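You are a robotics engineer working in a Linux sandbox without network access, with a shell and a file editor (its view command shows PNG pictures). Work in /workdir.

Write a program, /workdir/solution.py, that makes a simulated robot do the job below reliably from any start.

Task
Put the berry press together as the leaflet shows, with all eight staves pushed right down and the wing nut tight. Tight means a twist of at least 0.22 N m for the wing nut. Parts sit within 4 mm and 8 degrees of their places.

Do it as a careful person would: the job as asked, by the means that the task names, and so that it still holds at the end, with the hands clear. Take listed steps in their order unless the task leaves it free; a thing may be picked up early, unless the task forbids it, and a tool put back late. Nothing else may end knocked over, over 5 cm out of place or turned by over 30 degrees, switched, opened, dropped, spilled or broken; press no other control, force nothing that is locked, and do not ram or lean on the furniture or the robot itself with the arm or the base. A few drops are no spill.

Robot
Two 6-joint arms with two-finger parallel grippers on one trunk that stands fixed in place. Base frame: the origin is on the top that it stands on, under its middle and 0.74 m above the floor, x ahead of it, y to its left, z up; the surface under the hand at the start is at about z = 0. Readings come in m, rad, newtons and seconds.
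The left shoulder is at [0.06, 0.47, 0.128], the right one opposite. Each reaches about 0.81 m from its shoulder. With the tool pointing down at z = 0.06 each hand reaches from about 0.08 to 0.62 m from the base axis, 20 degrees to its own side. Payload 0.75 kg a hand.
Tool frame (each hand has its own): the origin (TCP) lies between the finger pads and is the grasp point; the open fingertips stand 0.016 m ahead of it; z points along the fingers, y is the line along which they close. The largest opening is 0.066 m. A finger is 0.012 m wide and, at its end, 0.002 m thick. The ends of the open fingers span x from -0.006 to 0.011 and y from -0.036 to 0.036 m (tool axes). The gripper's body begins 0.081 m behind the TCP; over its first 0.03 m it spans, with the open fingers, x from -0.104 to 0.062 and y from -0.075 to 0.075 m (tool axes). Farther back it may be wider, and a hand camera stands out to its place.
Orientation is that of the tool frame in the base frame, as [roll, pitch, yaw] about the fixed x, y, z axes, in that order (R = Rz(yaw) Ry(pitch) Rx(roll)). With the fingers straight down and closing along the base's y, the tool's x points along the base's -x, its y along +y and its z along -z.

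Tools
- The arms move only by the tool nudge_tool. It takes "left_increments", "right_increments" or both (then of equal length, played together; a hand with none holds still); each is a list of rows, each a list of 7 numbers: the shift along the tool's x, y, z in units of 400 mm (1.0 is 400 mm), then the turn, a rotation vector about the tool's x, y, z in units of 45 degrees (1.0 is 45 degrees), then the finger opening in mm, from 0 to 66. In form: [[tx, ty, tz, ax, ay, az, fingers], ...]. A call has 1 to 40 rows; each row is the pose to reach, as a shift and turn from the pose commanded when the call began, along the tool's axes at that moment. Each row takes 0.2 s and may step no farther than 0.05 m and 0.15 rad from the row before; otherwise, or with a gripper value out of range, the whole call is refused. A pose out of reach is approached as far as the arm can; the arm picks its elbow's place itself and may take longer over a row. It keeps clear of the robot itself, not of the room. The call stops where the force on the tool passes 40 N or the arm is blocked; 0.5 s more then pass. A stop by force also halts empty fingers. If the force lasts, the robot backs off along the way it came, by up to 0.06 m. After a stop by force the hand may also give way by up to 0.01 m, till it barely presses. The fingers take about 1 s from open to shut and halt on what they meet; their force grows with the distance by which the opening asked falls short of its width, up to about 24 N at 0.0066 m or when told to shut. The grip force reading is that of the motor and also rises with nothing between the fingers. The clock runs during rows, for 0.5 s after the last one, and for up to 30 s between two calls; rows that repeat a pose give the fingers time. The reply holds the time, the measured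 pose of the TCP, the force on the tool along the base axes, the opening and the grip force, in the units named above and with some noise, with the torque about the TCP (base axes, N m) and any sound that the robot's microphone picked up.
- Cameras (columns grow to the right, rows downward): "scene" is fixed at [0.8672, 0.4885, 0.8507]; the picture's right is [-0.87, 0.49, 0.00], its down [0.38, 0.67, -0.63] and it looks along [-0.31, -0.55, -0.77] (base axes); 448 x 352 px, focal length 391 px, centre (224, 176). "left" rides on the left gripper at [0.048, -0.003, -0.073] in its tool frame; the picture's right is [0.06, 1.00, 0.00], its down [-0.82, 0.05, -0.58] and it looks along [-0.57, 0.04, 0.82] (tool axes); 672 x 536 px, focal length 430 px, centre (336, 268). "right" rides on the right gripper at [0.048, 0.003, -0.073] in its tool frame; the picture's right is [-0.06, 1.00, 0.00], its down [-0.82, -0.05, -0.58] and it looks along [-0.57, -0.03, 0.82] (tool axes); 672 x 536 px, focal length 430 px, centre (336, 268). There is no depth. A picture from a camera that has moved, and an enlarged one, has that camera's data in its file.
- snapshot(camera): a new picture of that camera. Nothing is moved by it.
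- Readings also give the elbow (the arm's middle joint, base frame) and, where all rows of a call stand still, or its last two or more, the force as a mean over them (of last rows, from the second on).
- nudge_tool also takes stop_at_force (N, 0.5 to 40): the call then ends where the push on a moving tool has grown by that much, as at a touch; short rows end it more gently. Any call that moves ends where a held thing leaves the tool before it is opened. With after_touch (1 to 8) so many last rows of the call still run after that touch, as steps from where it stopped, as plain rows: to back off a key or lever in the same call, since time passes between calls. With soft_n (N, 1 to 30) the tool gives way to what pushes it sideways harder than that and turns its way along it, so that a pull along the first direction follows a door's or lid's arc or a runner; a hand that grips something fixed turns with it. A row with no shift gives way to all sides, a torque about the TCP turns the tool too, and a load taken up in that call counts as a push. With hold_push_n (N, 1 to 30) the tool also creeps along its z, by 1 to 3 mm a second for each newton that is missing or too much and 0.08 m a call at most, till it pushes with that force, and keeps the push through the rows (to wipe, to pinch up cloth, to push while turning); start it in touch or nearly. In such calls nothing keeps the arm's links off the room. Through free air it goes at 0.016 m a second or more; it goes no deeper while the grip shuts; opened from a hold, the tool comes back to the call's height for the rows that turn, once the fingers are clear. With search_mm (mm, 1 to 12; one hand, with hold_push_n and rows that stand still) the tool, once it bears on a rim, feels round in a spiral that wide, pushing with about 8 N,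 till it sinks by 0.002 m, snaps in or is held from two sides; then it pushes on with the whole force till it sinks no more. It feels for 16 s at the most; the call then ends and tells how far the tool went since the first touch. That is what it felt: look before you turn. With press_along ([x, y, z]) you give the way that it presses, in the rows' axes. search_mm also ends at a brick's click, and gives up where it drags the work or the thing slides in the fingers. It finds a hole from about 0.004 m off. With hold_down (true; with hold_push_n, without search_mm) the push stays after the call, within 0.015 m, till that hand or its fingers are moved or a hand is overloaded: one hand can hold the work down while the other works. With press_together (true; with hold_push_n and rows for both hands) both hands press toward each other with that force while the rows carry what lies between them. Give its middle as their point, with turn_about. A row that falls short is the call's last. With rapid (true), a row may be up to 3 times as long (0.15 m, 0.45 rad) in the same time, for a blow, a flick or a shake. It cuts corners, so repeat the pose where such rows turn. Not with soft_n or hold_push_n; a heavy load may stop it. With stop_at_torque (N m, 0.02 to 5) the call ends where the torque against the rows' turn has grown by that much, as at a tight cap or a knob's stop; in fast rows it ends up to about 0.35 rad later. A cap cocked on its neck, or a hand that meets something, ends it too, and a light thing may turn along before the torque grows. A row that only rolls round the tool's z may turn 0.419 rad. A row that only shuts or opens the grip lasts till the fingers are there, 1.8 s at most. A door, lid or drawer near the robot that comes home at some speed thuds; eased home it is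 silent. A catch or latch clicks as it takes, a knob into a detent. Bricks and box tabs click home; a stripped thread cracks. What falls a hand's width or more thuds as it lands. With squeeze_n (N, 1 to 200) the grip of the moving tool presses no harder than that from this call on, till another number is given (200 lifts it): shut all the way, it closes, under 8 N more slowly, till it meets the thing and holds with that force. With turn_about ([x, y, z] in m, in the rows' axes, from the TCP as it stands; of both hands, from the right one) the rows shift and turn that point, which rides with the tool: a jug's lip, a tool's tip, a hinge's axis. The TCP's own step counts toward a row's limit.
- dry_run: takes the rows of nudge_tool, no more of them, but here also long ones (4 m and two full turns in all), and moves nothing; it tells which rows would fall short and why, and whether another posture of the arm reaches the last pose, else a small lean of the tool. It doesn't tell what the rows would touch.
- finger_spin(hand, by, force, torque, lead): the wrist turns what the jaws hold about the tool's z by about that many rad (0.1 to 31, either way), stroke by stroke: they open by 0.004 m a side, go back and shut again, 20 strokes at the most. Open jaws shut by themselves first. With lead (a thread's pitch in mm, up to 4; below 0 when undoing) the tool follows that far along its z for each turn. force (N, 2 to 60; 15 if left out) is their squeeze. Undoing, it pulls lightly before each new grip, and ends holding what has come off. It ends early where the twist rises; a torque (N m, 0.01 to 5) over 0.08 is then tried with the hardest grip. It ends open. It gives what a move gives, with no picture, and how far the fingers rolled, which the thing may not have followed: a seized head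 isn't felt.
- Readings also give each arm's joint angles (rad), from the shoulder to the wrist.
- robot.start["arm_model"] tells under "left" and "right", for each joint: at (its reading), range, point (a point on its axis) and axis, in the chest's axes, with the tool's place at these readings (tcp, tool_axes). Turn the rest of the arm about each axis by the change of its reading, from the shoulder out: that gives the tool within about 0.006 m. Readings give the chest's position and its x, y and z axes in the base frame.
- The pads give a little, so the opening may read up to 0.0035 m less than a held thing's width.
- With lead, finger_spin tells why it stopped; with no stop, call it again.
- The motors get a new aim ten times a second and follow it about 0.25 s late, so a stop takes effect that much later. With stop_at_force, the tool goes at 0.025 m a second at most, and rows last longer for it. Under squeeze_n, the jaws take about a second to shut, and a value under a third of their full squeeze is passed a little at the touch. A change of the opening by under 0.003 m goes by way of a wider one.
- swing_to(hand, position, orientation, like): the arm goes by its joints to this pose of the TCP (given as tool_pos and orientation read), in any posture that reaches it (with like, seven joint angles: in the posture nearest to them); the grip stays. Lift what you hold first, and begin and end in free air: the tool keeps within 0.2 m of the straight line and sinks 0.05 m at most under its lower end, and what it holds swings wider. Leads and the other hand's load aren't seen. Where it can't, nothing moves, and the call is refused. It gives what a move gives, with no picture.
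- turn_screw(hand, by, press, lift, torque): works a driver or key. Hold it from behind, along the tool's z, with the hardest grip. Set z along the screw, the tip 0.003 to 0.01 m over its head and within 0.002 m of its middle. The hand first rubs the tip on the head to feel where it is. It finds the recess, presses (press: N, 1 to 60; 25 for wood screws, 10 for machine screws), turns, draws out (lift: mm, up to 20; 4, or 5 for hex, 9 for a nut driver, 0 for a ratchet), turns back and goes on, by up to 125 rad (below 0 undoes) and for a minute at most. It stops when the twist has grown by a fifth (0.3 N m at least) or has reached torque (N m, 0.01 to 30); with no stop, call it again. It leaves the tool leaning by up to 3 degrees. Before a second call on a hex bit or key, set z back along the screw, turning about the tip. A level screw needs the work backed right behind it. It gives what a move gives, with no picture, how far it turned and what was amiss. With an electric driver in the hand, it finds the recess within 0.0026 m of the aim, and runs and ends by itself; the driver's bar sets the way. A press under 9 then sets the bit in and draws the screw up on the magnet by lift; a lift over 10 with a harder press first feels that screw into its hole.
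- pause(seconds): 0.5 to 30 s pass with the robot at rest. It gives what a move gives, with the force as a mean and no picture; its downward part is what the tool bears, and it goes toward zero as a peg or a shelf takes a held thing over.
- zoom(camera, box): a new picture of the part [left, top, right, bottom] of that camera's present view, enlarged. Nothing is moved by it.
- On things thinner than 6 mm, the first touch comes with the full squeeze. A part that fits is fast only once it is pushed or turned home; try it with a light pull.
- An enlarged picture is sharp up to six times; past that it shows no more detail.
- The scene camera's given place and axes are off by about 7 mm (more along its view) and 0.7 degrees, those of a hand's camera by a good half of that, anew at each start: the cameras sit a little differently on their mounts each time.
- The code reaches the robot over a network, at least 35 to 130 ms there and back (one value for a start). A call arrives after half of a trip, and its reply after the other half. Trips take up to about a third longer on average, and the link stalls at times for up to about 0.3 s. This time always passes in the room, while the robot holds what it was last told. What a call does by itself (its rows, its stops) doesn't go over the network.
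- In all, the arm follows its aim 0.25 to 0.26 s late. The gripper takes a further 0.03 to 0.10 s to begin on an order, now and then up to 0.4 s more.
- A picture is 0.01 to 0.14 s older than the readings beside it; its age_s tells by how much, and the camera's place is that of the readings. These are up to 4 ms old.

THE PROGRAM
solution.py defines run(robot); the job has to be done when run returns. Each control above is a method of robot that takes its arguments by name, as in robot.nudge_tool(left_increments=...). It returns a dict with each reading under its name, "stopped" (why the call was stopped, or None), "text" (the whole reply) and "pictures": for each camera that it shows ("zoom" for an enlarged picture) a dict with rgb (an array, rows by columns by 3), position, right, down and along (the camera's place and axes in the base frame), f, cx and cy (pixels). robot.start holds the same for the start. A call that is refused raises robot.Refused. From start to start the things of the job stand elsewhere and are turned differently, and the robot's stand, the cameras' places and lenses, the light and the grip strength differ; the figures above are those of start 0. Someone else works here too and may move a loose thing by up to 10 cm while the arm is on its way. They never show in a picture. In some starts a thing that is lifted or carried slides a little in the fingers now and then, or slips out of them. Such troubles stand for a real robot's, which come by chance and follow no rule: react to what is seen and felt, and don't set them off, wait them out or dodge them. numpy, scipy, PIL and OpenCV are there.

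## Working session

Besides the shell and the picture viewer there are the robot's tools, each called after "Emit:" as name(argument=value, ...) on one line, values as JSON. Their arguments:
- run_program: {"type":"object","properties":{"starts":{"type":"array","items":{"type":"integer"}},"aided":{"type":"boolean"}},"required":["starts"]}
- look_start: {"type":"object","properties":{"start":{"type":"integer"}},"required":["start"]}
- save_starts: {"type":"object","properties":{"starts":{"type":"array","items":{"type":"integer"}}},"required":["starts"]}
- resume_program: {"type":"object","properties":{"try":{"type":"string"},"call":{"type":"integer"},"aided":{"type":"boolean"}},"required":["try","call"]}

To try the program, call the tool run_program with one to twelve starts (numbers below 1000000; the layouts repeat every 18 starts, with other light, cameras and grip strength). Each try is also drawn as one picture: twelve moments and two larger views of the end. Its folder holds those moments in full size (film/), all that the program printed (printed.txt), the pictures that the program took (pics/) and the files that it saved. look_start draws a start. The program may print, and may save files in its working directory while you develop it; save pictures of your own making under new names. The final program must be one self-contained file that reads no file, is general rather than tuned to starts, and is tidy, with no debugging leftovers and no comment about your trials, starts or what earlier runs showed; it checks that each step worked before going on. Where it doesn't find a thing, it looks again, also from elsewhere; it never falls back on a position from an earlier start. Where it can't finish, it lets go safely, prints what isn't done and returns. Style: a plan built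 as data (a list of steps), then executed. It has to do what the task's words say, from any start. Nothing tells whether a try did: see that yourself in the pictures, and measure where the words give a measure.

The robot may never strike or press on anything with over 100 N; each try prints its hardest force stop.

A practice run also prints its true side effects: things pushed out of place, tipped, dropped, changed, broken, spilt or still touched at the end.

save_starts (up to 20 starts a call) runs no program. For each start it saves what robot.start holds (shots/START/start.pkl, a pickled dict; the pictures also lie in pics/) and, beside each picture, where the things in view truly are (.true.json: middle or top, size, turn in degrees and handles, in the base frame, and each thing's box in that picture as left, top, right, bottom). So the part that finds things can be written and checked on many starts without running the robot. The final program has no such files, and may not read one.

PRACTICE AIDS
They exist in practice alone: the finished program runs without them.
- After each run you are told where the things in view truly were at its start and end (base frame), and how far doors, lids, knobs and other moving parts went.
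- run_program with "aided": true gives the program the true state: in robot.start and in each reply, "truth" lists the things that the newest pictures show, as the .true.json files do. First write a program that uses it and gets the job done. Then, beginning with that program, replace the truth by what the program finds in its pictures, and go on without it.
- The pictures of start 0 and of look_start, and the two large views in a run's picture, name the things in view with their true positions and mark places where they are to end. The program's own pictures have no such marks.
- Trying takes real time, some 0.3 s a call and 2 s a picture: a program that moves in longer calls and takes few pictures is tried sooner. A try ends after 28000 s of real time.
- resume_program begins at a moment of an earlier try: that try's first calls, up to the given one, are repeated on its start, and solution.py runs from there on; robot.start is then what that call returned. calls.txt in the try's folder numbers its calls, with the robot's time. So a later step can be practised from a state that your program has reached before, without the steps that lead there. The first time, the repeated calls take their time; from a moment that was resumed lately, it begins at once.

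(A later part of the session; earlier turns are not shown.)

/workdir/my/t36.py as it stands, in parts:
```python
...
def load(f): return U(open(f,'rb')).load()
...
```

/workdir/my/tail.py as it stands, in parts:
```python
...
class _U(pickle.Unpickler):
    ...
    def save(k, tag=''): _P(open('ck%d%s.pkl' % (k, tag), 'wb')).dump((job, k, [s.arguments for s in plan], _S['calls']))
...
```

Emit:
run_program(starts=[63,65,68,69,70,71,72,73,74,75,76,77])

```text
start 63: the program ran to its end; ended at 815 s after 426 calls; force stops 1, the hardest at 40 N; side effects: none; picture: runs/028_start63/film.png
truly, at the start (base frame, m): press pan middle [0.436, -0.032, 0.1], turned -167.0 degrees; stave cage middle [0.298, -0.267, 0.038], turned -179.0 degrees; oak stave middle [0.511, 0.187, 0.02], turned 11.0 degrees; oak stave middle [0.51, 0.249, 0.02], turned 11.0 degrees; oak stave middle [0.509, 0.311, 0.02], turned 11.0 degrees; oak stave middle [0.508, 0.373, 0.02], turned 11.0 degrees; oak stave middle [0.391, 0.185, 0.02], turned 11.0 degrees; oak stave middle [0.39, 0.247, 0.02], turned 11.0 degrees; oak stave middle [0.389, 0.309, 0.02], turned 11.0 degrees; oak stave middle [0.388, 0.371, 0.02], turned 11.0 degrees; drain tube middle [0.65, -0.254, 0.039], turned -105.0 degrees; pressing plate middle [0.659, -0.16, 0.031], turned 100.0 degrees; pressing block middle [0.419, -0.407, 0.014], turned 21.0 degrees; pressing block middle [0.667, -0.007, 0.022], turned -152.0 degrees; thrust collar middle [0.573, -0.051, 0.019], turned 44.0 degrees; wing nut middle [0.604, 0.278, 0.028], turned 91.0 degrees
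truly, at the end (base frame, m): press pan middle [0.466, -0.23, 0.1], turned -150.0 degrees; stave cage middle [0.473, -0.24, 0.074], turned -150.0 degrees; oak stave middle [0.516, -0.215, 0.084], turned -150.0 degrees; oak stave middle [0.447, -0.197, 0.084], turned 120.0 degrees; oak stave middle [0.429, -0.266, 0.084], turned -151.0 degrees; oak stave middle [0.498, -0.284, 0.084], turned 120.0 degrees; oak stave middle [0.485, -0.191, 0.084], turned -105.0 degrees; oak stave middle [0.423, -0.228, 0.084], turned 165.0 degrees; oak stave middle [0.46, -0.289, 0.084], turned -105.0 degrees; oak stave middle [0.503, -0.376, 0.02], turned -75.0 degrees; drain tube middle [0.65, -0.253, 0.039], turned -105.0 degrees; pressing plate middle [0.659, -0.159, 0.031], turned 100.0 degrees; pressing block middle [0.419, -0.409, 0.008], turned 17.0 degrees; pressing block middle [0.667, -0.007, 0.022], turned -152.0 degrees; thrust collar middle [0.573, -0.05, 0.019], turned 44.0 degrees; wing nut middle [0.605, 0.278, 0.028], turned 91.0 degrees
fit stave 7: the right arm was stopped: stopped in row 1 (right hand): the force on the tool passed its limit at 40 N (the readings are from after the stop); the commanded pose is now the measured one
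fit stave 7: the stave has swung round in the fingers
fit stave 7: the stave has swung round in the fingers
fit stave 8: neither hand can get at the stave
fit stave 8: neither hand can get at the stave
fit stave 8: neither hand can get at the stave
fit stave 8: neither hand can get at the stave
fit stave 8: neither hand can get at the stave
fit stave 8: neither hand can get at the stave
fit stave 8: neither hand can get at the stave
fit stave 8: neither hand can get at the stave
Not done: fit stave 8; fit the drain tube; fit the pressing plate; fit the lower block; fit the upper block; fit the thrust collar; fit the wing nut; tighten the wing nut

start 65: the program ran to its end; ended at 1464 s after 708 calls; force stops 0; side effects: press tube on the floor; picture: runs/028_start65/film.png
truly, at the start (base frame, m): press pan middle [0.508, 0.034, 0.1], turned -178.0 degrees; stave cage middle [0.591, -0.428, 0.041], turned 18.0 degrees; oak stave middle [0.575, 0.155, 0.02], turned -1.0 degrees; oak stave middle [0.575, 0.217, 0.02], turned -1.0 degrees; oak stave middle [0.575, 0.279, 0.02], turned -1.0 degrees; oak stave middle [0.575, 0.341, 0.02], turned -1.0 degrees; oak stave middle [0.455, 0.155, 0.02], turned -1.0 degrees; oak stave middle [0.455, 0.217, 0.02], turned -1.0 degrees; oak stave middle [0.455, 0.279, 0.02], turned -1.0 degrees; oak stave middle [0.455, 0.341, 0.02], turned -1.0 degrees; drain tube middle [0.463, -0.425, 0.025], turned 130.0 degrees; pressing plate middle [0.724, -0.2, 0.031], turned -32.0 degrees; pressing block middle [0.366, -0.298, 0.008], turned 82.0 degrees; pressing block middle [0.522, -0.131, 0.022], turned -117.0 degrees; thrust collar middle [0.753, 0.282, 0.005], turned 145.0 degrees; wing nut middle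 [0.67, 0.245, 0.028], turned 90.0 degrees
truly, at the end (base frame, m): press pan middle [0.483, -0.255, 0.1], turned 179.0 degrees; stave cage middle [0.483, -0.266, 0.074], turned -1.0 degrees; oak stave middle [0.519, -0.23, 0.084], turned -136.0 degrees; oak stave middle [0.448, -0.229, 0.084], turned -46.0 degrees; oak stave middle [0.446, -0.3, 0.084], turned -136.0 degrees; oak stave middle [0.517, -0.302, 0.084], turned -46.0 degrees; oak stave middle [0.533, -0.266, 0.084], turned 179.0 degrees; oak stave middle [0.484, -0.215, 0.084], turned -91.0 degrees; oak stave middle [0.432, -0.264, 0.084], turned 179.0 degrees; oak stave middle [0.482, -0.316, 0.084], turned -91.0 degrees; pressing plate middle [0.724, -0.2, 0.031], turned -32.0 degrees; pressing block middle [0.298, -0.253, 0.008], turned 90.0 degrees; pressing block middle [0.392, -0.509, 0.008], turned -150.0 degrees; thrust collar middle [0.753, 0.282, 0.005], turned 145.0 degrees; wing nut middle [0.67, 0.245, 0.028], turned 90.0 degrees
bring the pan within reach: the pressing block is not where it was
fit the drain tube: the drain tube slipped out of the fingers
fit the drain tube: the drain tube is not where it was
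fit the drain tube: neither hand can get at the drain tube
fit the drain tube: the drain tube is not where it was
fit the drain tube: the drain tube is not where it was
fit the drain tube: the drain tube is not where it was
fit the drain tube: the drain tube is not where it was
fit the drain tube: the drain tube is not where it was
Not done: fit the drain tube; fit the pressing plate; fit the lower block; fit the upper block; fit the thrust collar; fit the wing nut; tighten the wing nut

start 68: the program ran to its end; ended at 1268 s after 519 calls; force stops 0; side effects: none; picture: runs/028_start68/film.png
truly, at the start (base frame, m): press pan middle [0.545, 0.054, 0.1], turned -88.0 degrees; stave cage middle [0.449, -0.166, 0.044], turned 89.0 degrees; oak stave middle [0.533, 0.193, 0.02], turned -178.0 degrees; oak stave middle [0.533, 0.255, 0.02], turned -178.0 degrees; oak stave middle [0.534, 0.317, 0.02], turned -178.0 degrees; oak stave middle [0.535, 0.379, 0.02], turned -178.0 degrees; oak stave middle [0.413, 0.194, 0.02], turned -178.0 degrees; oak stave middle [0.413, 0.256, 0.02], turned -178.0 degrees; oak stave middle [0.414, 0.318, 0.02], turned -178.0 degrees; oak stave middle [0.415, 0.38, 0.02], turned -178.0 degrees; drain tube middle [0.365, -0.038, 0.039], turned -176.0 degrees; pressing plate middle [0.376, -0.387, 0.027], turned 28.0 degrees; pressing block middle [0.562, -0.207, 0.022], turned 111.0 degrees; pressing block middle [0.643, -0.232, 0.022], turned -98.0 degrees; thrust collar middle [0.678, 0.041, 0.019], turned -41.0 degrees; wing nut middle [0.607, 0.279, 0.028], turned -102.0 degrees
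truly, at the end (base frame, m): press pan middle [0.454, -0.236, 0.1], turned -95.0 degrees; stave cage middle [0.465, -0.237, 0.074], turned 85.0 degrees; oak stave middle [0.433, -0.198, 0.084], turned 130.0 degrees; oak stave middle [0.426, -0.269, 0.084], turned -140.0 degrees; oak stave middle [0.497, -0.275, 0.084], turned 130.0 degrees; oak stave middle [0.504, -0.204, 0.084], turned -140.0 degrees; oak stave middle [0.47, -0.186, 0.084], turned -95.0 degrees; oak stave middle [0.415, -0.232, 0.084], turned 175.0 degrees; oak stave middle [0.461, -0.287, 0.084], turned -95.0 degrees; oak stave middle [0.516, -0.241, 0.084], turned 175.0 degrees; drain tube middle [0.466, -0.236, 0.069], turned 160.0 degrees; pressing plate middle [0.465, -0.237, 0.111], turned 159.0 degrees; pressing block middle [0.466, -0.236, 0.136], turned 85.0 degrees; pressing block middle [0.465, -0.236, 0.152], turned 175.0 degrees; thrust collar middle [0.465, -0.237, 0.165], turned -96.0 degrees; wing nut middle [0.466, -0.237, 0.184], turned 156.0 degrees
bring the pan within reach: the right fingers did not get to their place
The press is together and the wing nut is tight.

start 69: the program ran to its end; ended at 1294 s after 511 calls; force stops 0; side effects: none; picture: runs/028_start69/film.png
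truly, at the start (base frame, m): press pan middle [0.554, -0.052, 0.1], turned -60.0 degrees; stave cage middle [0.447, -0.26, 0.044], turned 90.0 degrees; oak stave middle [0.527, 0.1, 0.02], turned 179.0 degrees; oak stave middle [0.526, 0.162, 0.02], turned 179.0 degrees; oak stave middle [0.526, 0.224, 0.02], turned 179.0 degrees; oak stave middle [0.526, 0.286, 0.02], turned 179.0 degrees; oak stave middle [0.407, 0.1, 0.02], turned 179.0 degrees; oak stave middle [0.406, 0.162, 0.02], turned 179.0 degrees; oak stave middle [0.406, 0.224, 0.02], turned 179.0 degrees; oak stave middle [0.406, 0.286, 0.02], turned 179.0 degrees; drain tube middle [0.633, -0.33, 0.039], turned 165.0 degrees; pressing plate middle [0.618, -0.42, 0.031], turned -126.0 degrees; pressing block middle [0.587, -0.295, 0.022], turned 90.0 degrees; pressing block middle [0.677, -0.235, 0.022], turned -19.0 degrees; thrust collar middle [0.67, 0.116, 0.019], turned 167.0 degrees; wing nut middle [0.621, 0.19, 0.028], turned 90.0 degrees
truly, at the end (base frame, m): press pan middle [0.434, -0.233, 0.1], turned -56.0 degrees; stave cage middle [0.443, -0.226, 0.074], turned -56.0 degrees; oak stave middle [0.493, -0.236, 0.084], turned 169.0 degrees; oak stave middle [0.453, -0.176, 0.084], turned -101.0 degrees; oak stave middle [0.393, -0.216, 0.084], turned 169.0 degrees; oak stave middle [0.433, -0.275, 0.084], turned -101.0 degrees; oak stave middle [0.471, -0.268, 0.084], turned 124.0 degrees; oak stave middle [0.485, -0.198, 0.084], turned -146.0 degrees; oak stave middle [0.414, -0.184, 0.084], turned 124.0 degrees; oak stave middle [0.401, -0.254, 0.084], turned -146.0 degrees; pressing plate middle [0.443, -0.226, 0.111], turned -107.0 degrees; pressing block middle [0.443, -0.225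, 0.136], turned 124.0 degrees; pressing block middle [0.442, -0.226, 0.152], turned 34.0 degrees; thrust collar middle [0.443, -0.226, 0.165], turned 140.0 degrees; wing nut middle [0.443, -0.226, 0.184], turned 177.0 degrees
fit the drain tube: the drain tube is not where it was
The press is together and the wing nut is tight.

start 70: the program ran to its end; ended at 1239 s after 496 calls; force stops 0; side effects: none; picture: runs/028_start70/film.png
truly, at the start (base frame, m): press pan middle [0.596, -0.038, 0.1], turned -88.0 degrees; stave cage middle [0.55, -0.489, 0.04], turned -25.0 degrees; oak stave middle [0.525, 0.105, 0.02], turned -179.0 degrees; oak stave middle [0.525, 0.167, 0.02], turned -179.0 degrees; oak stave middle [0.525, 0.229, 0.02], turned -179.0 degrees; oak stave middle [0.525, 0.291, 0.02], turned -179.0 degrees; oak stave middle [0.405, 0.105, 0.02], turned -179.0 degrees; oak stave middle [0.405, 0.167, 0.02], turned -179.0 degrees; oak stave middle [0.405, 0.229, 0.02], turned -179.0 degrees; oak stave middle [0.405, 0.291, 0.02], turned -179.0 degrees; drain tube middle [0.321, -0.318, 0.013], turned 92.0 degrees; pressing plate middle [0.385, -0.477, 0.027], turned -11.0 degrees; pressing block middle [0.639, -0.329, 0.022], turned -25.0 degrees; pressing block middle [0.417, -0.176, 0.022], turned -97.0 degrees; thrust collar middle [0.57, 0.358, 0.019], turned 115.0 degrees; wing nut middle [0.654, 0.197, 0.028], turned 112.0 degrees
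truly, at the end (base frame, m): press pan middle [0.469, -0.333, 0.1], turned -88.0 degrees; stave cage middle [0.481, -0.332, 0.074], turned 92.0 degrees; oak stave middle [0.483, -0.383, 0.084], turned 92.0 degrees; oak stave middle [0.531, -0.33, 0.084], turned -178.0 degrees; oak stave middle [0.479, -0.282, 0.084], turned 92.0 degrees; oak stave middle [0.431, -0.334, 0.084], turned -178.0 degrees; oak stave middle [0.518, -0.367, 0.084], turned 137.0 degrees; oak stave middle [0.515, -0.295, 0.084], turned -133.0 degrees; oak stave middle [0.446, -0.369, 0.084], turned -133.0 degrees; drain tube middle [0.481, -0.333, 0.069], turned -131.0 degrees; pressing plate middle [0.48, -0.332, 0.111], turned 64.0 degrees; pressing block middle [0.481, -0.332, 0.152], turned 1.0 degrees; pressing block middle [0.481, -0.332, 0.136], turned -88.0 degrees; thrust collar middle [0.481, -0.332, 0.165], turned 13.0 degrees; wing nut middle [0.48, -0.333, 0.184], turned 160.0 degrees
The press is together and the wing nut is tight.

start 71: the program ran to its end; ended at 1213 s after 493 calls; force stops 0; side effects: none; picture: runs/028_start71/film.png
truly, at the start (base frame, m): press pan middle [0.636, 0.027, 0.1], turned -2.0 degrees; stave cage middle [0.475, -0.143, 0.044], turned -93.0 degrees; oak stave middle [0.525, 0.155, 0.02], turned -177.0 degrees; oak stave middle [0.525, 0.217, 0.02], turned -177.0 degrees; oak stave middle [0.525, 0.279, 0.02], turned -177.0 degrees; oak stave middle [0.525, 0.341, 0.02], turned -177.0 degrees; oak stave middle [0.405, 0.155, 0.02], turned -177.0 degrees; oak stave middle [0.405, 0.217, 0.02], turned -177.0 degrees; oak stave middle [0.405, 0.279, 0.02], turned -177.0 degrees; oak stave middle [0.405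, 0.341, 0.02], turned -177.0 degrees; drain tube middle [0.443, -0.432, 0.025], turned 142.0 degrees; pressing plate middle [0.593, -0.346, 0.031], turned 66.0 degrees; pressing block middle [0.334, -0.288, 0.008], turned 87.0 degrees; pressing block middle [0.644, -0.119, 0.022], turned 59.0 degrees; thrust collar middle [0.459, -0.002, 0.019], turned 63.0 degrees; wing nut middle [0.62, 0.245, 0.028], turned 90.0 degrees
truly, at the end (base frame, m): press pan middle [0.424, -0.213, 0.1], turned -1.0 degrees; stave cage middle [0.424, -0.2, 0.074], turned 179.0 degrees; oak stave middle [0.46, -0.165, 0.084], turned -136.0 degrees; oak stave middle [0.389, -0.163, 0.084], turned 134.0 degrees; oak stave middle [0.388, -0.235, 0.084], turned -136.0 degrees; oak stave middle [0.459, -0.236, 0.084], turned 134.0 degrees; oak stave middle [0.474, -0.201, 0.084], turned 179.0 degrees; oak stave middle [0.425, -0.149, 0.084], turned -91.0 degrees; oak stave middle [0.374, -0.199, 0.084], turned 179.0 degrees; oak stave middle [0.423, -0.25, 0.084], turned -91.0 degrees; drain tube middle [0.425, -0.201, 0.069], turned 172.0 degrees; pressing plate middle [0.424, -0.2, 0.111], turned 79.0 degrees; pressing block middle [0.424, -0.2, 0.136], turned 178.0 degrees; pressing block middle [0.425, -0.2, 0.152], turned 88.0 degrees; thrust collar middle [0.424, -0.2, 0.165], turned 47.0 degrees; wing nut middle [0.424, -0.201, 0.184], turned 176.0 degrees
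The press is together and the wing nut is tight.

start 72: the program ran to its end; ended at 1243 s after 496 calls; force stops 0; side effects: none; picture: runs/028_start72/film.png
truly, at the start (base frame, m): press pan middle [0.55, -0.017, 0.1], turned 92.0 degrees; stave cage middle [0.339, -0.378, 0.042], turned -24.0 degrees; oak stave middle [0.525, 0.105, 0.02], turned -160.0 degrees; oak stave middle [0.525, 0.167, 0.02], turned -160.0 degrees; oak stave middle [0.525, 0.229, 0.02], turned -160.0 degrees; oak stave middle [0.525, 0.291, 0.02], turned -160.0 degrees; oak stave middle [0.405, 0.105, 0.02], turned -160.0 degrees; oak stave middle [0.405, 0.167, 0.02], turned -160.0 degrees; oak stave middle [0.405, 0.229, 0.02], turned -160.0 degrees; oak stave middle [0.405, 0.291, 0.02], turned -160.0 degrees; drain tube middle [0.318, -0.238, 0.013], turned 88.0 degrees; pressing plate middle [0.546, -0.485, 0.026], turned -39.0 degrees; pressing block middle [0.626, -0.312, 0.022], turned 121.0 degrees; pressing block middle [0.396, -0.002, 0.022], turned -174.0 degrees; thrust collar middle [0.694, 0.097, 0.014], turned -91.0 degrees; wing nut middle [0.646, 0.195, 0.028], turned -179.0 degrees
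truly, at the end (base frame, m): press pan middle [0.479, -0.242, 0.1], turned 93.0 degrees; stave cage middle [0.467, -0.243, 0.074], turned -87.0 degrees; oak stave middle [0.465, -0.192, 0.084], turned 93.0 degrees; oak stave middle [0.417, -0.246, 0.084], turned -177.0 degrees; oak stave middle [0.471, -0.293, 0.084], turned 93.0 degrees; oak stave middle [0.518, -0.24, 0.084], turned -177.0 degrees; oak stave middle [0.43, -0.21, 0.084], turned 138.0 degrees; oak stave middle [0.434, -0.281, 0.084], turned -132.0 degrees; oak stave middle [0.506, -0.276, 0.084], turned 138.0 degrees; oak stave middle [0.5, -0.205, 0.084], turned -132.0 degrees; drain tube middle [0.468, -0.242, 0.069], turned 8.0 degrees; pressing plate middle [0.468, -0.242, 0.111], turned 83.0 degrees; pressing block middle [0.468, -0.242, 0.152], turned -177.0 degrees; pressing block middle [0.469, -0.241, 0.136], turned 93.0 degrees; thrust collar middle [0.468, -0.242, 0.165], turned -149.0 degrees; wing nut middle [0.468, -0.243, 0.184], turned 163.0 degrees
tighten the wing nut: the right fingers did not get to their place
The press is together and the wing nut is tight.

start 73: the program ran to its end; ended at 1338 s after 528 calls; force stops 0; side effects: none; picture: runs/028_start73/film.png
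truly, at the start (base frame, m): press pan middle [0.496, 0.0, 0.1], turned 90.0 degrees; stave cage middle [0.457, -0.168, 0.044], turned 168.0 degrees; oak stave middle [0.525, 0.155, 0.02], turned 1.0 degrees; oak stave middle [0.525, 0.217, 0.02], turned 1.0 degrees; oak stave middle [0.525, 0.279, 0.02], turned 1.0 degrees; oak stave middle [0.525, 0.341, 0.02], turned 1.0 degrees; oak stave middle [0.405, 0.155, 0.02], turned 1.0 degrees; oak stave middle [0.405, 0.217, 0.02], turned 1.0 degrees; oak stave middle [0.405, 0.279, 0.02], turned 1.0 degrees; oak stave middle [0.405, 0.341, 0.02], turned 1.0 degrees; drain tube middle [0.335, -0.385, 0.025], turned -49.0 degrees; pressing plate middle [0.563, -0.425, 0.027], turned 90.0 degrees; pressing block middle [0.407, -0.419, 0.02], turned 117.0 degrees; pressing block middle [0.708, -0.156, 0.015], turned -94.0 degrees; thrust collar middle [0.672, -0.047, 0.019], turned 148.0 degrees; wing nut middle [0.62, 0.245, 0.028], turned 90.0 degrees
truly, at the end (base frame, m): press pan middle [0.467, -0.226, 0.1], turned 91.0 degrees; stave cage middle [0.455, -0.226, 0.074], turned 92.0 degrees; oak stave middle [0.418, -0.191, 0.084], turned 137.0 degrees; oak stave middle [0.421, -0.262, 0.084], turned -133.0 degrees; oak stave middle [0.492, -0.26, 0.084], turned 136.0 degrees; oak stave middle [0.49, -0.188, 0.084], turned -133.0 degrees; oak stave middle [0.454, -0.175, 0.084], turned -88.0 degrees; oak stave middle [0.405, -0.227, 0.084], turned -179.0 degrees; oak stave middle [0.457, -0.276, 0.084], turned 92.0 degrees; oak stave middle [0.505, -0.223, 0.084], turned -178.0 degrees; drain tube middle [0.456, -0.226, 0.069], turned -29.0 degrees; pressing plate middle [0.456, -0.226, 0.111], turned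 -177.0 degrees; pressing block middle [0.455, -0.227, 0.136], turned 92.0 degrees; pressing block middle [0.455, -0.225, 0.152], turned -179.0 degrees; thrust collar middle [0.455, -0.226, 0.165], turned -153.0 degrees; wing nut middle [0.455, -0.227, 0.184], turned 165.0 degrees
bring the pan within reach: the right arm was stopped: stopped in row 7 (right hand): the held thing left the tool; the commanded pose is now the measured one
The press is together and the wing nut is tight.

start 74: the program ran to its end; ended at 1269 s after 502 calls; force stops 0; side effects: none; picture: runs/028_start74/film.png
truly, at the start (base frame, m): press pan middle [0.495, 0.057, 0.1], turned 92.0 degrees; stave cage middle [0.485, -0.154, 0.044], turned -87.0 degrees; oak stave middle [0.519, 0.213, 0.02], turned 5.0 degrees; oak stave middle [0.517, 0.275, 0.02], turned 5.0 degrees; oak stave middle [0.515, 0.337, 0.02], turned 5.0 degrees; oak stave middle [0.514, 0.399, 0.02], turned 5.0 degrees; oak stave middle [0.399, 0.21, 0.02], turned 5.0 degrees; oak stave middle [0.397, 0.272, 0.02], turned 5.0 degrees; oak stave middle [0.396, 0.334, 0.02], turned 5.0 degrees; oak stave middle [0.394, 0.396, 0.02], turned 5.0 degrees; drain tube middle [0.373, -0.291, 0.039], turned -140.0 degrees; pressing plate middle [0.559, -0.38, 0.025], turned 163.0 degrees; pressing block middle [0.422, -0.364, 0.019], turned 44.0 degrees; pressing block middle [0.657, -0.008, 0.022], turned -152.0 degrees; thrust collar middle [0.516, 0.473, 0.016], turned -20.0 degrees; wing nut middle [0.611, 0.306, 0.028], turned 92.0 degrees
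truly, at the end (base frame, m): press pan middle [0.46, -0.217, 0.1], turned 93.0 degrees; stave cage middle [0.449, -0.216, 0.074], turned -87.0 degrees; oak stave middle [0.411, -0.181, 0.084], turned 138.0 degrees; oak stave middle [0.414, -0.253, 0.084], turned -132.0 degrees; oak stave middle [0.486, -0.25, 0.084], turned 138.0 degrees; oak stave middle [0.483, -0.178, 0.084], turned -132.0 degrees; oak stave middle [0.446, -0.166, 0.084], turned 93.0 degrees; oak stave middle [0.398, -0.218, 0.084], turned -177.0 degrees; oak stave middle [0.451, -0.267, 0.084], turned 93.0 degrees; oak stave middle [0.499, -0.213, 0.084], turned -177.0 degrees; drain tube middle [0.449, -0.216, 0.069], turned -138.0 degrees; pressing plate middle [0.448, -0.217, 0.111], turned 166.0 degrees; pressing block middle [0.45, -0.216, 0.136], turned 93.0 degrees; pressing block middle [0.449, -0.216, 0.152], turned -177.0 degrees; thrust collar middle [0.449, -0.216, 0.165], turned 164.0 degrees; wing nut middle [0.449, -0.217, 0.184], turned -12.0 degrees
The press is together and the wing nut is tight.

start 75: the program ran to its end; ended at 1089 s after 477 calls; force stops 0; side effects: none; picture: runs/028_start75/film.png
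truly, at the start (base frame, m): press pan middle [0.489, -0.051, 0.1], turned 92.0 degrees; stave cage middle [0.479, -0.31, 0.044], turned 92.0 degrees; oak stave middle [0.513, 0.104, 0.02], turned 6.0 degrees; oak stave middle [0.512, 0.166, 0.02], turned 6.0 degrees; oak stave middle [0.51, 0.228, 0.02], turned 6.0 degrees; oak stave middle [0.508, 0.29, 0.02], turned 6.0 degrees; oak stave middle [0.393, 0.101, 0.02], turned 6.0 degrees; oak stave middle [0.392, 0.163, 0.02], turned 6.0 degrees; oak stave middle [0.39, 0.225, 0.02], turned 6.0 degrees; oak stave middle [0.389, 0.287, 0.02], turned 6.0 degrees; drain tube middle [0.605, -0.436, 0.039], turned -178.0 degrees; pressing plate middle [0.413, -0.491, 0.025], turned -35.0 degrees; pressing block middle [0.609, -0.277, 0.022], turned 8.0 degrees; pressing block middle [0.534, -0.48, 0.015], turned 4.0 degrees; thrust collar middle [0.631, 0.274, 0.019], turned -23.0 degrees; wing nut middle [0.606, 0.197, 0.028], turned 92.0 degrees
truly, at the end (base frame, m): press pan middle [0.451, -0.202, 0.1], turned 95.0 degrees; stave cage middle [0.44, -0.202, 0.074], turned 95.0 degrees; oak stave middle [0.401, -0.169, 0.084], turned 139.0 degrees; oak stave middle [0.407, -0.24, 0.084], turned -131.0 degrees; oak stave middle [0.478, -0.234, 0.084], turned 140.0 degrees; oak stave middle [0.472, -0.162, 0.084], turned -131.0 degrees; oak stave middle [0.436, -0.152, 0.084], turned -85.0 degrees; oak stave middle [0.389, -0.206, 0.084], turned -175.0 degrees; oak stave middle [0.444, -0.252, 0.084], turned 95.0 degrees; oak stave middle [0.49, -0.198, 0.084], turned -176.0 degrees; drain tube middle [0.44, -0.203, 0.069], turned -144.0 degrees; pressing plate middle [0.44, -0.202, 0.111], turned 53.0 degrees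; pressing block middle [0.441, -0.202, 0.152], turned 5.0 degrees; pressing block middle [0.441, -0.202, 0.136], turned -84.0 degrees; thrust collar middle [0.439, -0.202, 0.165], turned -79.0 degrees; wing nut middle [0.378, -0.025, 0.028], turned 124.0 degrees
bring the pan within reach: the cage is not where it was
fit the wing nut: the wing nut slipped out of the fingers
fit the wing nut: the wing nut slipped out of the fingers
fit the wing nut: nudge_tool was refused: row 1 steps farther than a row can; nothing moved
fit the wing nut: nudge_tool was refused: row 1 steps farther than a row can; nothing moved
fit the wing nut: nudge_tool was refused: row 1 steps farther than a row can; nothing moved
fit the wing nut: nudge_tool was refused: row 1 steps farther than a row can; nothing moved
fit the wing nut: nudge_tool was refused: row 1 steps farther than a row can; nothing moved
fit the wing nut: nudge_tool was refused: row 1 steps farther than a row can; nothing moved
take the hands away: nudge_tool was refused: row 1 steps farther than a row can; nothing moved
take the hands away: nudge_tool was refused: row 1 steps farther than a row can; nothing moved
Not done: fit the wing nut; tighten the wing nut

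start 76: the program ran to its end; ended at 1243 s after 508 calls; force stops 0; side effects: none; picture: runs/028_start76/film.png
truly, at the start (base frame, m): press pan middle [0.496, -0.05, 0.1], turned 90.0 degrees; stave cage middle [0.445, -0.255, 0.044], turned 90.0 degrees; oak stave middle [0.525, 0.105, 0.02], turned 2.0 degrees; oak stave middle [0.525, 0.167, 0.02], turned 2.0 degrees; oak stave middle [0.525, 0.229, 0.02], turned 2.0 degrees; oak stave middle [0.525, 0.291, 0.02], turned 2.0 degrees; oak stave middle [0.405, 0.105, 0.02], turned 2.0 degrees; oak stave middle [0.405, 0.167, 0.02], turned 2.0 degrees; oak stave middle [0.405, 0.229, 0.02], turned 2.0 degrees; oak stave middle [0.405, 0.291, 0.02], turned 2.0 degrees; drain tube middle [0.307, -0.369, 0.013], turned 90.0 degrees; pressing plate middle [0.553, -0.428, 0.031], turned -35.0 degrees; pressing block middle [0.645, -0.286, 0.022], turned 64.0 degrees; pressing block middle [0.675, 0.059, 0.022], turned -50.0 degrees; thrust collar middle [0.359, -0.073, 0.019], turned -56.0 degrees; wing nut middle [0.62, 0.195, 0.028], turned 90.0 degrees
truly, at the end (base frame, m): press pan middle [0.467, -0.205, 0.1], turned 120.0 degrees; stave cage middle [0.457, -0.21, 0.074], turned -60.0 degrees; oak stave middle [0.506, -0.223, 0.084], turned 165.0 degrees; oak stave middle [0.47, -0.162, 0.084], turned -105.0 degrees; oak stave middle [0.408, -0.197, 0.084], turned 165.0 degrees; oak stave middle [0.443, -0.259, 0.084], turned -105.0 degrees; oak stave middle [0.483, -0.254, 0.084], turned -60.0 degrees; oak stave middle [0.501, -0.185, 0.084], turned -149.0 degrees; oak stave middle [0.431, -0.167, 0.084], turned -60.0 degrees; oak stave middle [0.413, -0.235, 0.084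], turned -150.0 degrees; pressing plate middle [0.457, -0.21, 0.111], turned -2.0 degrees; pressing block middle [0.457, -0.21, 0.136], turned 121.0 degrees; pressing block middle [0.457, -0.21, 0.152], turned -150.0 degrees; thrust collar middle [0.457, -0.211, 0.165], turned -72.0 degrees; wing nut middle [0.457, -0.211, 0.184], turned 166.0 degrees
The press is together and the wing nut is tight.

start 77: the program ran to its end; ended at 1398 s after 576 calls; force stops 0; side effects: none; picture: runs/028_start77/film.png
truly, at the start (base frame, m): press pan middle [0.449, 0.093, 0.1], turned 3.0 degrees; stave cage middle [0.472, -0.091, 0.044], turned -179.0 degrees; oak stave middle [0.52, 0.218, 0.02], turned -3.0 degrees; oak stave middle [0.519, 0.28, 0.02], turned -3.0 degrees; oak stave middle [0.518, 0.342, 0.02], turned -3.0 degrees; oak stave middle [0.517, 0.404, 0.02], turned -3.0 degrees; oak stave middle [0.4, 0.216, 0.02], turned -3.0 degrees; oak stave middle [0.399, 0.278, 0.02], turned -3.0 degrees; oak stave middle [0.398, 0.34, 0.02], turned -3.0 degrees; oak stave middle [0.397, 0.402, 0.02], turned -3.0 degrees; drain tube middle [0.633, -0.049, 0.039], turned -72.0 degrees; pressing plate middle [0.59, -0.255, 0.031], turned -119.0 degrees; pressing block middle [0.468, -0.381, 0.015], turned -141.0 degrees; pressing block middle [0.414, -0.208, 0.022], turned 5.0 degrees; thrust collar middle [0.622, 0.03, 0.019], turned 130.0 degrees; wing nut middle [0.613, 0.309, 0.028], turned 91.0 degrees
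truly, at the end (base frame, m): press pan middle [0.436, -0.238, 0.1], turned 6.0 degrees; stave cage middle [0.434, -0.227, 0.074], turned -174.0 degrees; oak stave middle [0.466, -0.187, 0.084], turned -129.0 degrees; oak stave middle [0.394, -0.195, 0.084], turned 142.0 degrees; oak stave middle [0.403, -0.267, 0.084], turned -128.0 degrees; oak stave middle [0.474, -0.258, 0.084], turned 141.0 degrees; oak stave middle [0.484, -0.221, 0.084], turned -174.0 degrees; oak stave middle [0.428, -0.177, 0.084], turned -84.0 degrees; oak stave middle [0.384, -0.233, 0.084], turned -173.0 degrees; oak stave middle [0.44, -0.277, 0.084], turned 97.0 degrees; drain tube middle [0.435, -0.228, 0.069], turned -136.0 degrees; pressing plate middle [0.435, -0.226, 0.111], turned -114.0 degrees; pressing block middle [0.435, -0.226, 0.152], turned -85.0 degrees; pressing block middle [0.434, -0.226, 0.136], turned -175.0 degrees; thrust collar middle [0.434, -0.227, 0.165], turned 90.0 degrees; wing nut middle [0.435, -0.227, 0.184], turned -7.0 degrees
fit the cage: not right yet
fit the upper block: the pressing block lies otherwise than it seemed
tighten the wing nut: the right fingers did not get to their place
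The press is together and the wing nut is tight.
```

```bash
cd /workdir; ls runs/028_start75 runs/028_start75/pics | head -20; tail -42 runs/028_start75/calls.txt | cut -c1-260
```

```text
runs/028_start75:
calls.txt
film
film.png
pics
printed.txt
solution.py

runs/028_start75/pics:
000_left.json
000_left.png
000_right.json
000_right.png
000_scene.json
000_scene.png
007_zoom.json
007_zoom.png
009_zoom.json
009_zoom.png
010_zoom.json
421 1052.7 s zoom
422 1055.1 s nudge_tool
423 1055.9 s nudge_tool
424 1057.2 s nudge_tool
425 1058.0 s nudge_tool
426 1059.0 s nudge_tool
427 1059.1 s zoom
428 1060.6 s nudge_tool
429 1061.4 s nudge_tool
430 1062.2 s nudge_tool
431 1063.0 s nudge_tool
432 1063.4 s zoom
433 1064.9 s nudge_tool
434 1065.7 s nudge_tool
435 1066.5 s nudge_tool
436 1067.3 s nudge_tool
437 1067.7 s zoom
438 1069.2 s nudge_tool
439 1070.0 s nudge_tool
440 1070.8 s nudge_tool
441 1071.7 s nudge_tool
442 1072.0 s zoom
443 1073.6 s nudge_tool
444 1074.4 s nudge_tool
445 1075.2 s nudge_tool
446 1076.0 s nudge_tool
447 1076.4 s zoom
448 1077.9 s nudge_tool
449 1078.7 s nudge_tool
450 1079.5 s nudge_tool
451 1080.3 s nudge_tool
452 1080.7 s zoom
453 1081.8 s nudge_tool
454 1082.7 s nudge_tool
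455 1083.5 s nudge_tool
456 1084.3 s nudge_tool
457 1084.6 s zoom
458 1085.8 s nudge_tool
459 1086.6 s nudge_tool
460 1087.4 s nudge_tool
461 1088.2 s nudge_tool
462 1088.6 s zoom
```

View /workdir/runs/028_start75/film.png

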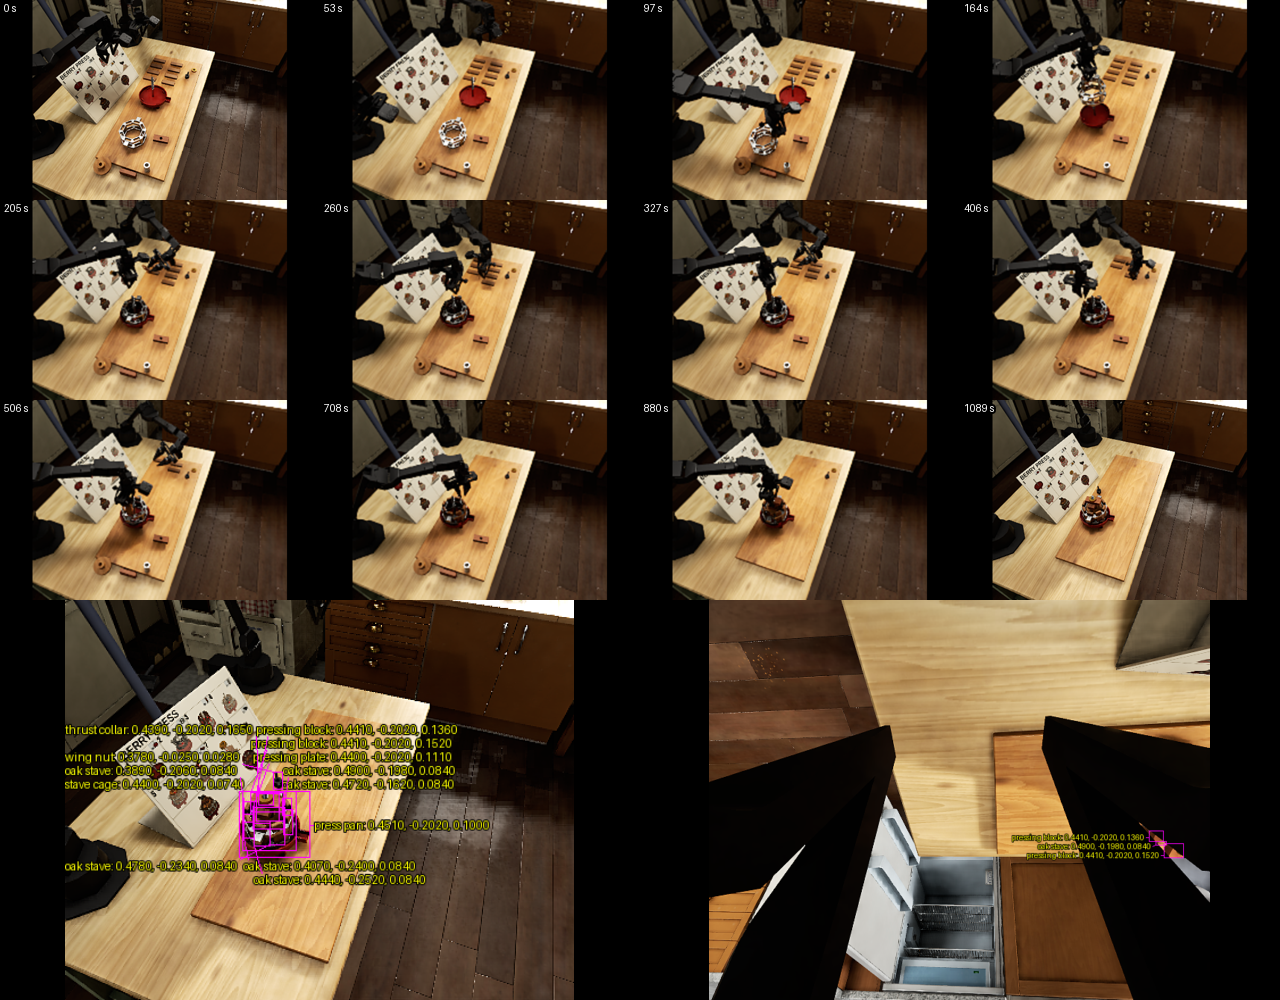

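```bash
cd /workdir; R=runs/028_start75; head -3 $R/calls.txt; sed -n 372,425p $R/calls.txt | awk '{printf "%s:%s:%s  ", $1,$2,$4} END{print ""}'; ls $R/pics | tail -44 | grep json | tr '\n' ' '; python3 - <<'E'
import json,glob,numpy as np
np.set_printoptions(precision=3,suppress=True)
for f in sorted(glob.glob('/workdir/runs/028_start75/pics/*.json'))[-34:]:
    d=json.load(open(f))
    if 'zoom' not in f: print(f.split('/')[-1], np.array(d['position']), np.array(d['along']), np.array(d['right']))
E
ls $R/film
```

```text
1 7.2 s swing_to
2 11.5 s nudge_tool
3 12.3 s swing_to
372:938.0:nudge_tool  373:939.3:nudge_tool  374:940.9:nudge_tool  375:946.2:nudge_tool  376:946.4:snapshot  377:950.7:nudge_tool  378:953.3:nudge_tool  379:955.2:nudge_tool  380:956.8:nudge_tool  381:957.8:nudge_tool  382:959.4:nudge_tool  383:959.5:snapshot  384:968.9:nudge_tool  385:973.6:nudge_tool  386:973.8:snapshot  387:976.6:nudge_tool  388:978.2:nudge_tool  389:979.4:nudge_tool  390:981.5:nudge_tool  391:982.4:nudge_tool  392:983.4:nudge_tool  393:984.2:swing_to  394:989.1:nudge_tool  395:990.2:nudge_tool  396:991.0:nudge_tool  397:991.2:zoom  398:998.8:nudge_tool  399:998.9:snapshot  400:1001.8:nudge_tool  401:1003.4:nudge_tool  402:1004.6:nudge_tool  403:1006.2:nudge_tool  404:1011.9:nudge_tool  405:1012.0:snapshot  406:1017.0:nudge_tool  407:1018.0:nudge_tool  408:1019.8:nudge_tool  409:1019.9:snapshot  410:1027.9:nudge_tool  411:1036.2:nudge_tool  412:1036.3:snapshot  413:1039.9:nudge_tool  414:1041.1:nudge_tool  415:1042.8:nudge_tool  416:1043.6:nudge_tool  417:1044.4:nudge_tool  418:1045.2:nudge_tool  419:1046.2:nudge_tool  420:1052.6:nudge_tool  421:1052.7:zoom  422:1055.1:nudge_tool  423:1055.9:nudge_tool  424:1057.2:nudge_tool  425:1058.0:nudge_tool  
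399_right.json 402_left.json 408_left.json 412_left.json 416_right.json 421_right.json 428_right.json 431_left.json 443_zoom.json 445_left.json 451_left.json 455_left.json 458_right.json 468_zoom.json 475_zoom.json 482_zoom.json 489_zoom.json 496_zoom.json 503_zoom.json 510_zoom.json 517_zoom.json 524_zoom.json 337_right.json [ 0.471 -0.228  0.286] [-0.392  0.371 -0.842] [-0.707 -0.707  0.018]
340_right.json [ 0.411 -0.549  0.166] [ 0.02   0.611 -0.792] [-0.997  0.075  0.033]
345_right.json [ 0.471 -0.199  0.313] [-0.428 -0.04  -0.903] [-0.003 -0.999  0.046]
353_right.json [ 0.47  -0.196  0.294] [-0.439 -0.041 -0.898] [ 0.005 -0.999  0.043]
357_right.json [ 0.508 -0.472  0.162] [ 0.568 -0.067 -0.821] [ 0.016  0.997 -0.07 ]
362_right.json [ 0.461 -0.38   0.115] [-0.598 -0.626 -0.501] [ 0.711 -0.124 -0.693]
366_right.json [ 0.499 -0.379  0.123] [-0.598 -0.634 -0.489] [ 0.705 -0.126 -0.698]
368_right.json [ 0.409 -0.363  0.153] [-0.038 -0.626 -0.778] [ 0.998 -0.06  -0.001]
373_right.json [ 0.438 -0.149  0.284] [ 0.025 -0.618 -0.786] [1.    0.002 0.03 ]
384_right.json [ 0.437 -0.147  0.283] [ 0.036 -0.641 -0.767] [0.999 0.004 0.044]
386_right.json [ 0.545 -0.274  0.149] [ 0.683 -0.005 -0.73 ] [-0.052  0.997 -0.055]
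392_right.json [ 0.383 -0.199  0.279] [ 0.7   -0.035 -0.713] [-0.     0.999 -0.049]
399_right.json [ 0.383 -0.197  0.274] [ 0.703 -0.026 -0.711] [-0.001  0.999 -0.037]
402_left.json [0.569 0.286 0.149] [ 0.673 -0.15  -0.724] [ 0.187  0.982 -0.03 ]
408_left.json [0.335 0.01  0.119] [ 0.509 -0.459 -0.728] [ 0.638  0.769 -0.038]
412_left.json [0.327 0.018 0.143] [ 0.504 -0.469 -0.725] [ 0.642  0.765 -0.047]
416_right.json [ 0.34  -0.045  0.155] [ 0.494  0.321 -0.808] [-0.614  0.787 -0.063]
421_right.json [ 0.396 -0.207  0.283] [ 0.576  0.086 -0.813] [-0.247  0.966 -0.072]
428_right.json [ 0.396 -0.208  0.287] [ 0.579  0.094 -0.81 ] [-0.246  0.967 -0.063]
431_left.json [0.599 0.277 0.141] [ 0.081 -0.778 -0.623] [ 0.993  0.114 -0.013]
445_left.json [0.595 0.276 0.139] [ 0.112 -0.771 -0.627] [ 0.987  0.159 -0.019]
451_left.json [0.342 0.028 0.115] [ 0.419 -0.655 -0.629] [ 0.82   0.571 -0.048]
455_left.json [0.335 0.041 0.137] [ 0.419 -0.657 -0.626] [ 0.817  0.574 -0.056]
458_right.json [ 0.397 -0.06   0.157] [-0.202  0.483 -0.852] [-0.906 -0.423 -0.025]
00_0s.png
01_53s.png
02_97s.png
03_164s.png
04_205s.png
05_260s.png
06_327s.png
07_406s.png
08_506s.png
09_708s.png
10_880s.png
11_1089s.png
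```

```bash
cd /workdir; python3 - <<'E'
from PIL import Image
R='runs/028_start75/film/'
ims=[Image.open(R+f) for f in ('01_53s.png','10_880s.png','11_1089s.png')]
print(ims[0].size)
W=sum(i.width for i in ims); o=Image.new('RGB',(W,ims[0].height)); x=0
for i in ims: o.paste(i,(x,0)); x+=i.width
o.save('my/a.png')
E
sed -n 1,200p my/mock.py | head -150
```

```text
(640, 400)
from vis import *
import traceback
cams=pickle.load(open('cams.pkl','rb'))
NAME={PAN:'press pan',CAGE:'stave cage',STAVE:'oak stave',TUBE:'drain tube',PLATE:'pressing plate',BLOCK:'pressing block',COLLAR:'thrust collar',NUT:'wing nut'}
class Mock:
    class Refused(Exception): pass
    def __init__(s,d): s.start=d; s.calls=0; s.rows=0
def mcall(a,control,**k):
    a.robot.calls+=1; rows=k.get(a.name+'_increments',[]); a.robot.rows+=len(rows)
    a.q=a.goal.copy(); a.width=a.opening if a.opening>0 else (a.hold.width if a.held else a.expect)
    return dict(stopped=None)
Arm.call=mcall
Arm.snapshot=lambda a:None
World.rematch=lambda *a:False
World.look=lambda *a,**k:None
World.see=lambda *a,**k:True
Assembly.see_press=lambda *a,**k:True
def msearch(w,things):
    for t in things: t.found=True
Handling.search=msearch
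_so=Handling.shut_on
def so(w,arm,thing,spot): arm.expect=spot.width; return _so(w,arm,thing,spot)
Handling.shut_on=so
Assembly.is_seated=lambda w,s:s.thing is not None
Assembly.start_thread=lambda *a:True
LOG=[]
_pick=Handling.pick
def pk(w,arm,thing,g):
    if thing.kind is not STAVE or g.cost>.3: LOG.append('%s:%s(t%.0f s%.0f)'%(arm.name[0].upper(),thing.kind.name.split()[-1],angle_between((thing.pose@g.tool)[:3,2],-EZ)/DEG,slant(thing.kind,g.held)/DEG))
    return _pick(w,arm,thing,g)
Handling.pick=pk
_pd=Handling.put_down
def pd(w,arm,goal): LOG.append('->%.2f,%.2f'%tuple(goal[:2,3])); return _pd(w,arm,goal)
Handling.put_down=pd
_rk=Assembly.push
def rk(w,t):
    p=t.position; _rk(w,t); LOG.append('RAKE %s %s'%(t.kind.name,(t.position-p).round(2)))
Assembly.push=rk
_ho=Assembly.hand_over
def ho(w):
    t=w.helper.held; r=_ho(w)
    if t.kind is not STAVE: LOG.append('HAND %s %s s%.0f'%(r,t.position.round(2),slant(t.kind,inv(t.local))/DEG))
    return r
Assembly.hand_over=ho
def make(st):
    d=pickle.load(open(f'/workdir/shots/{st}/start.pkl','rb')); job=Assembly(Mock(d)); F=cams[st][1]; T=truths(st)
    job.find_board(); b=job.board.pose; board=pose([*apply(F,[.0557,-.2465,0])[:2],0],F)
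    job.leaflet=board@inv(b)@job.leaflet; job.board.put(board,np.zeros((6,6)))
    
    det=pickle.load(open(f'/tmp/det{st}.pkl','rb'))
    for kind in KIT:
        for thing,t in zip(job.all(kind),T[NAME[kind]]):
            c=np.array(t['centre'])
            if kind is PAN: P=pan_pose(t)
            elif kind is STAVE: P=pose([*c[:2],.0195],board@X_UP)
            else:
                m=[m for m in det if m[1]==kind.name and norm(m[2][:3,3]-c)<.025]
                R=max(m,key=lambda m:m[0])[2] if m else np.eye(4) if kind is not PLATE else turn(EX,.26)
                P=pose(c-R[:3,:3]@kind.shape.middle,R)
            thing.put(P,spread_of(1*MM,2*DEG)); thing.found=thing.seen=True; job.ground(thing)
    for a in job.arms: a.expect=.0118
    return job
def why(w,arm,goal):
    def gaps(q):
        B=arm.bodies(q,max(arm.width,arm.opening)); N=['f','f','palm','upper','fore']
        if arm.held: B.append((arm.held.shape,B[2][1]@arm.held.local)); N.append('held')
        O=[(t.kind.name.split()[-1],[t.body]) for t in w.things if t is not arm.held]+[('leaflet',[(LEAFLET,w.leaflet)])]+[('arm',a.bodies()) for a in w.arms if a is not arm]
        g=min((Obstacles(b,w.board.pose).gap([x]),n,m) for m,b in O for n,x in zip(N,B)); return '%.0f %s/%s at %s'%(g[0]*1e3,*g[1:],arm.pose_at(q)[:3,3].round(2)),g[0]
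    print('  start',gaps(arm.q)[0],'goal',gaps(goal)[0],arm.q.round(1),goal.round(1))
    for h in (.1,.27):
        C=[arm.q,arm.raised(arm.q,h),arm.raised(goal,h),goal]
        print('  ',h,[min((gaps(q) for q in np.linspace(a,b,6)),key=lambda g:g[1])[0] for a,b in itertools.pairwise(C)])
_route=Handling.route
def rt(w,arm,goal):
    r=_route(w,arm,goal)
    if r is None: why(w,arm,goal)
    return r
Handling.route=rt
if __name__=='__main__':
  for st in map(int,sys.argv[1:]):
    LOG.clear(); t0=time.time(); job=make(st)
    try:
        for a in job.arms: job.rest(a)
        for step in make_plan()[1:]:
            if 'tight' in step.name or 'hands' in step.name: continue
            for n in range(3):
                try:
                    step.do(job,*step.arguments)
                    if step.arguments or job.pan_is_near(): break
                    LOG.append('towed to %s'%job.pan.position.round(2))
                except Trouble as e:
                    if n==2: raise
                    LOG.append('[%s]'%e)
            if not step.arguments: job.pan_is_near(); LOG.append('SITE %s'%job.site[:2].round(2))
        LOG.append('OK')
    except Trouble as e: LOG.append('FAIL %s: %s %s'%(step.name,e,[f.name for f in traceback.extract_tb(e.__traceback__)][1:]))
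    print(st,'%.0fs %d calls %d rows'%(time.time()-t0,job.robot.calls,job.robot.rows),' '.join(LOG),flush=True)
import vis
class _P(pickle.Pickler):
    def persistent_id(s,o):
        if isinstance(o,Mock): return ('robot',)
        if isinstance(o,(Kind,Shape)):
            for n,v in vars(vis).items():
                if v is o: return ('g',n)
                if isinstance(v,Kind) and v.shape is o: return ('shape',n)
        if isinstance(o,type) and vars(vis).get(o.__name__) is o: return ('g',o.__name__)
```

View /workdir/my/a.png

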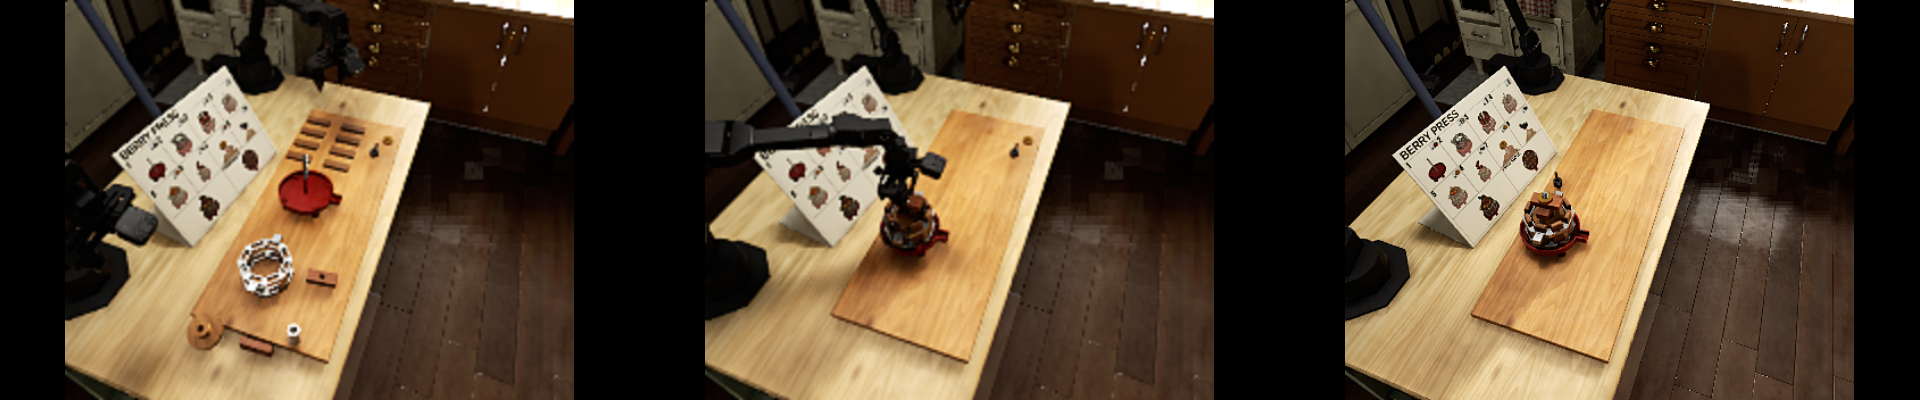

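```bash
cd /workdir; cat > solution.py <<'E'
def run(robot):
    for k, v in robot.start.items():
        if k not in ("pictures", "arm_model"):
            print(k, v)
E
```

```text
(no output)
```

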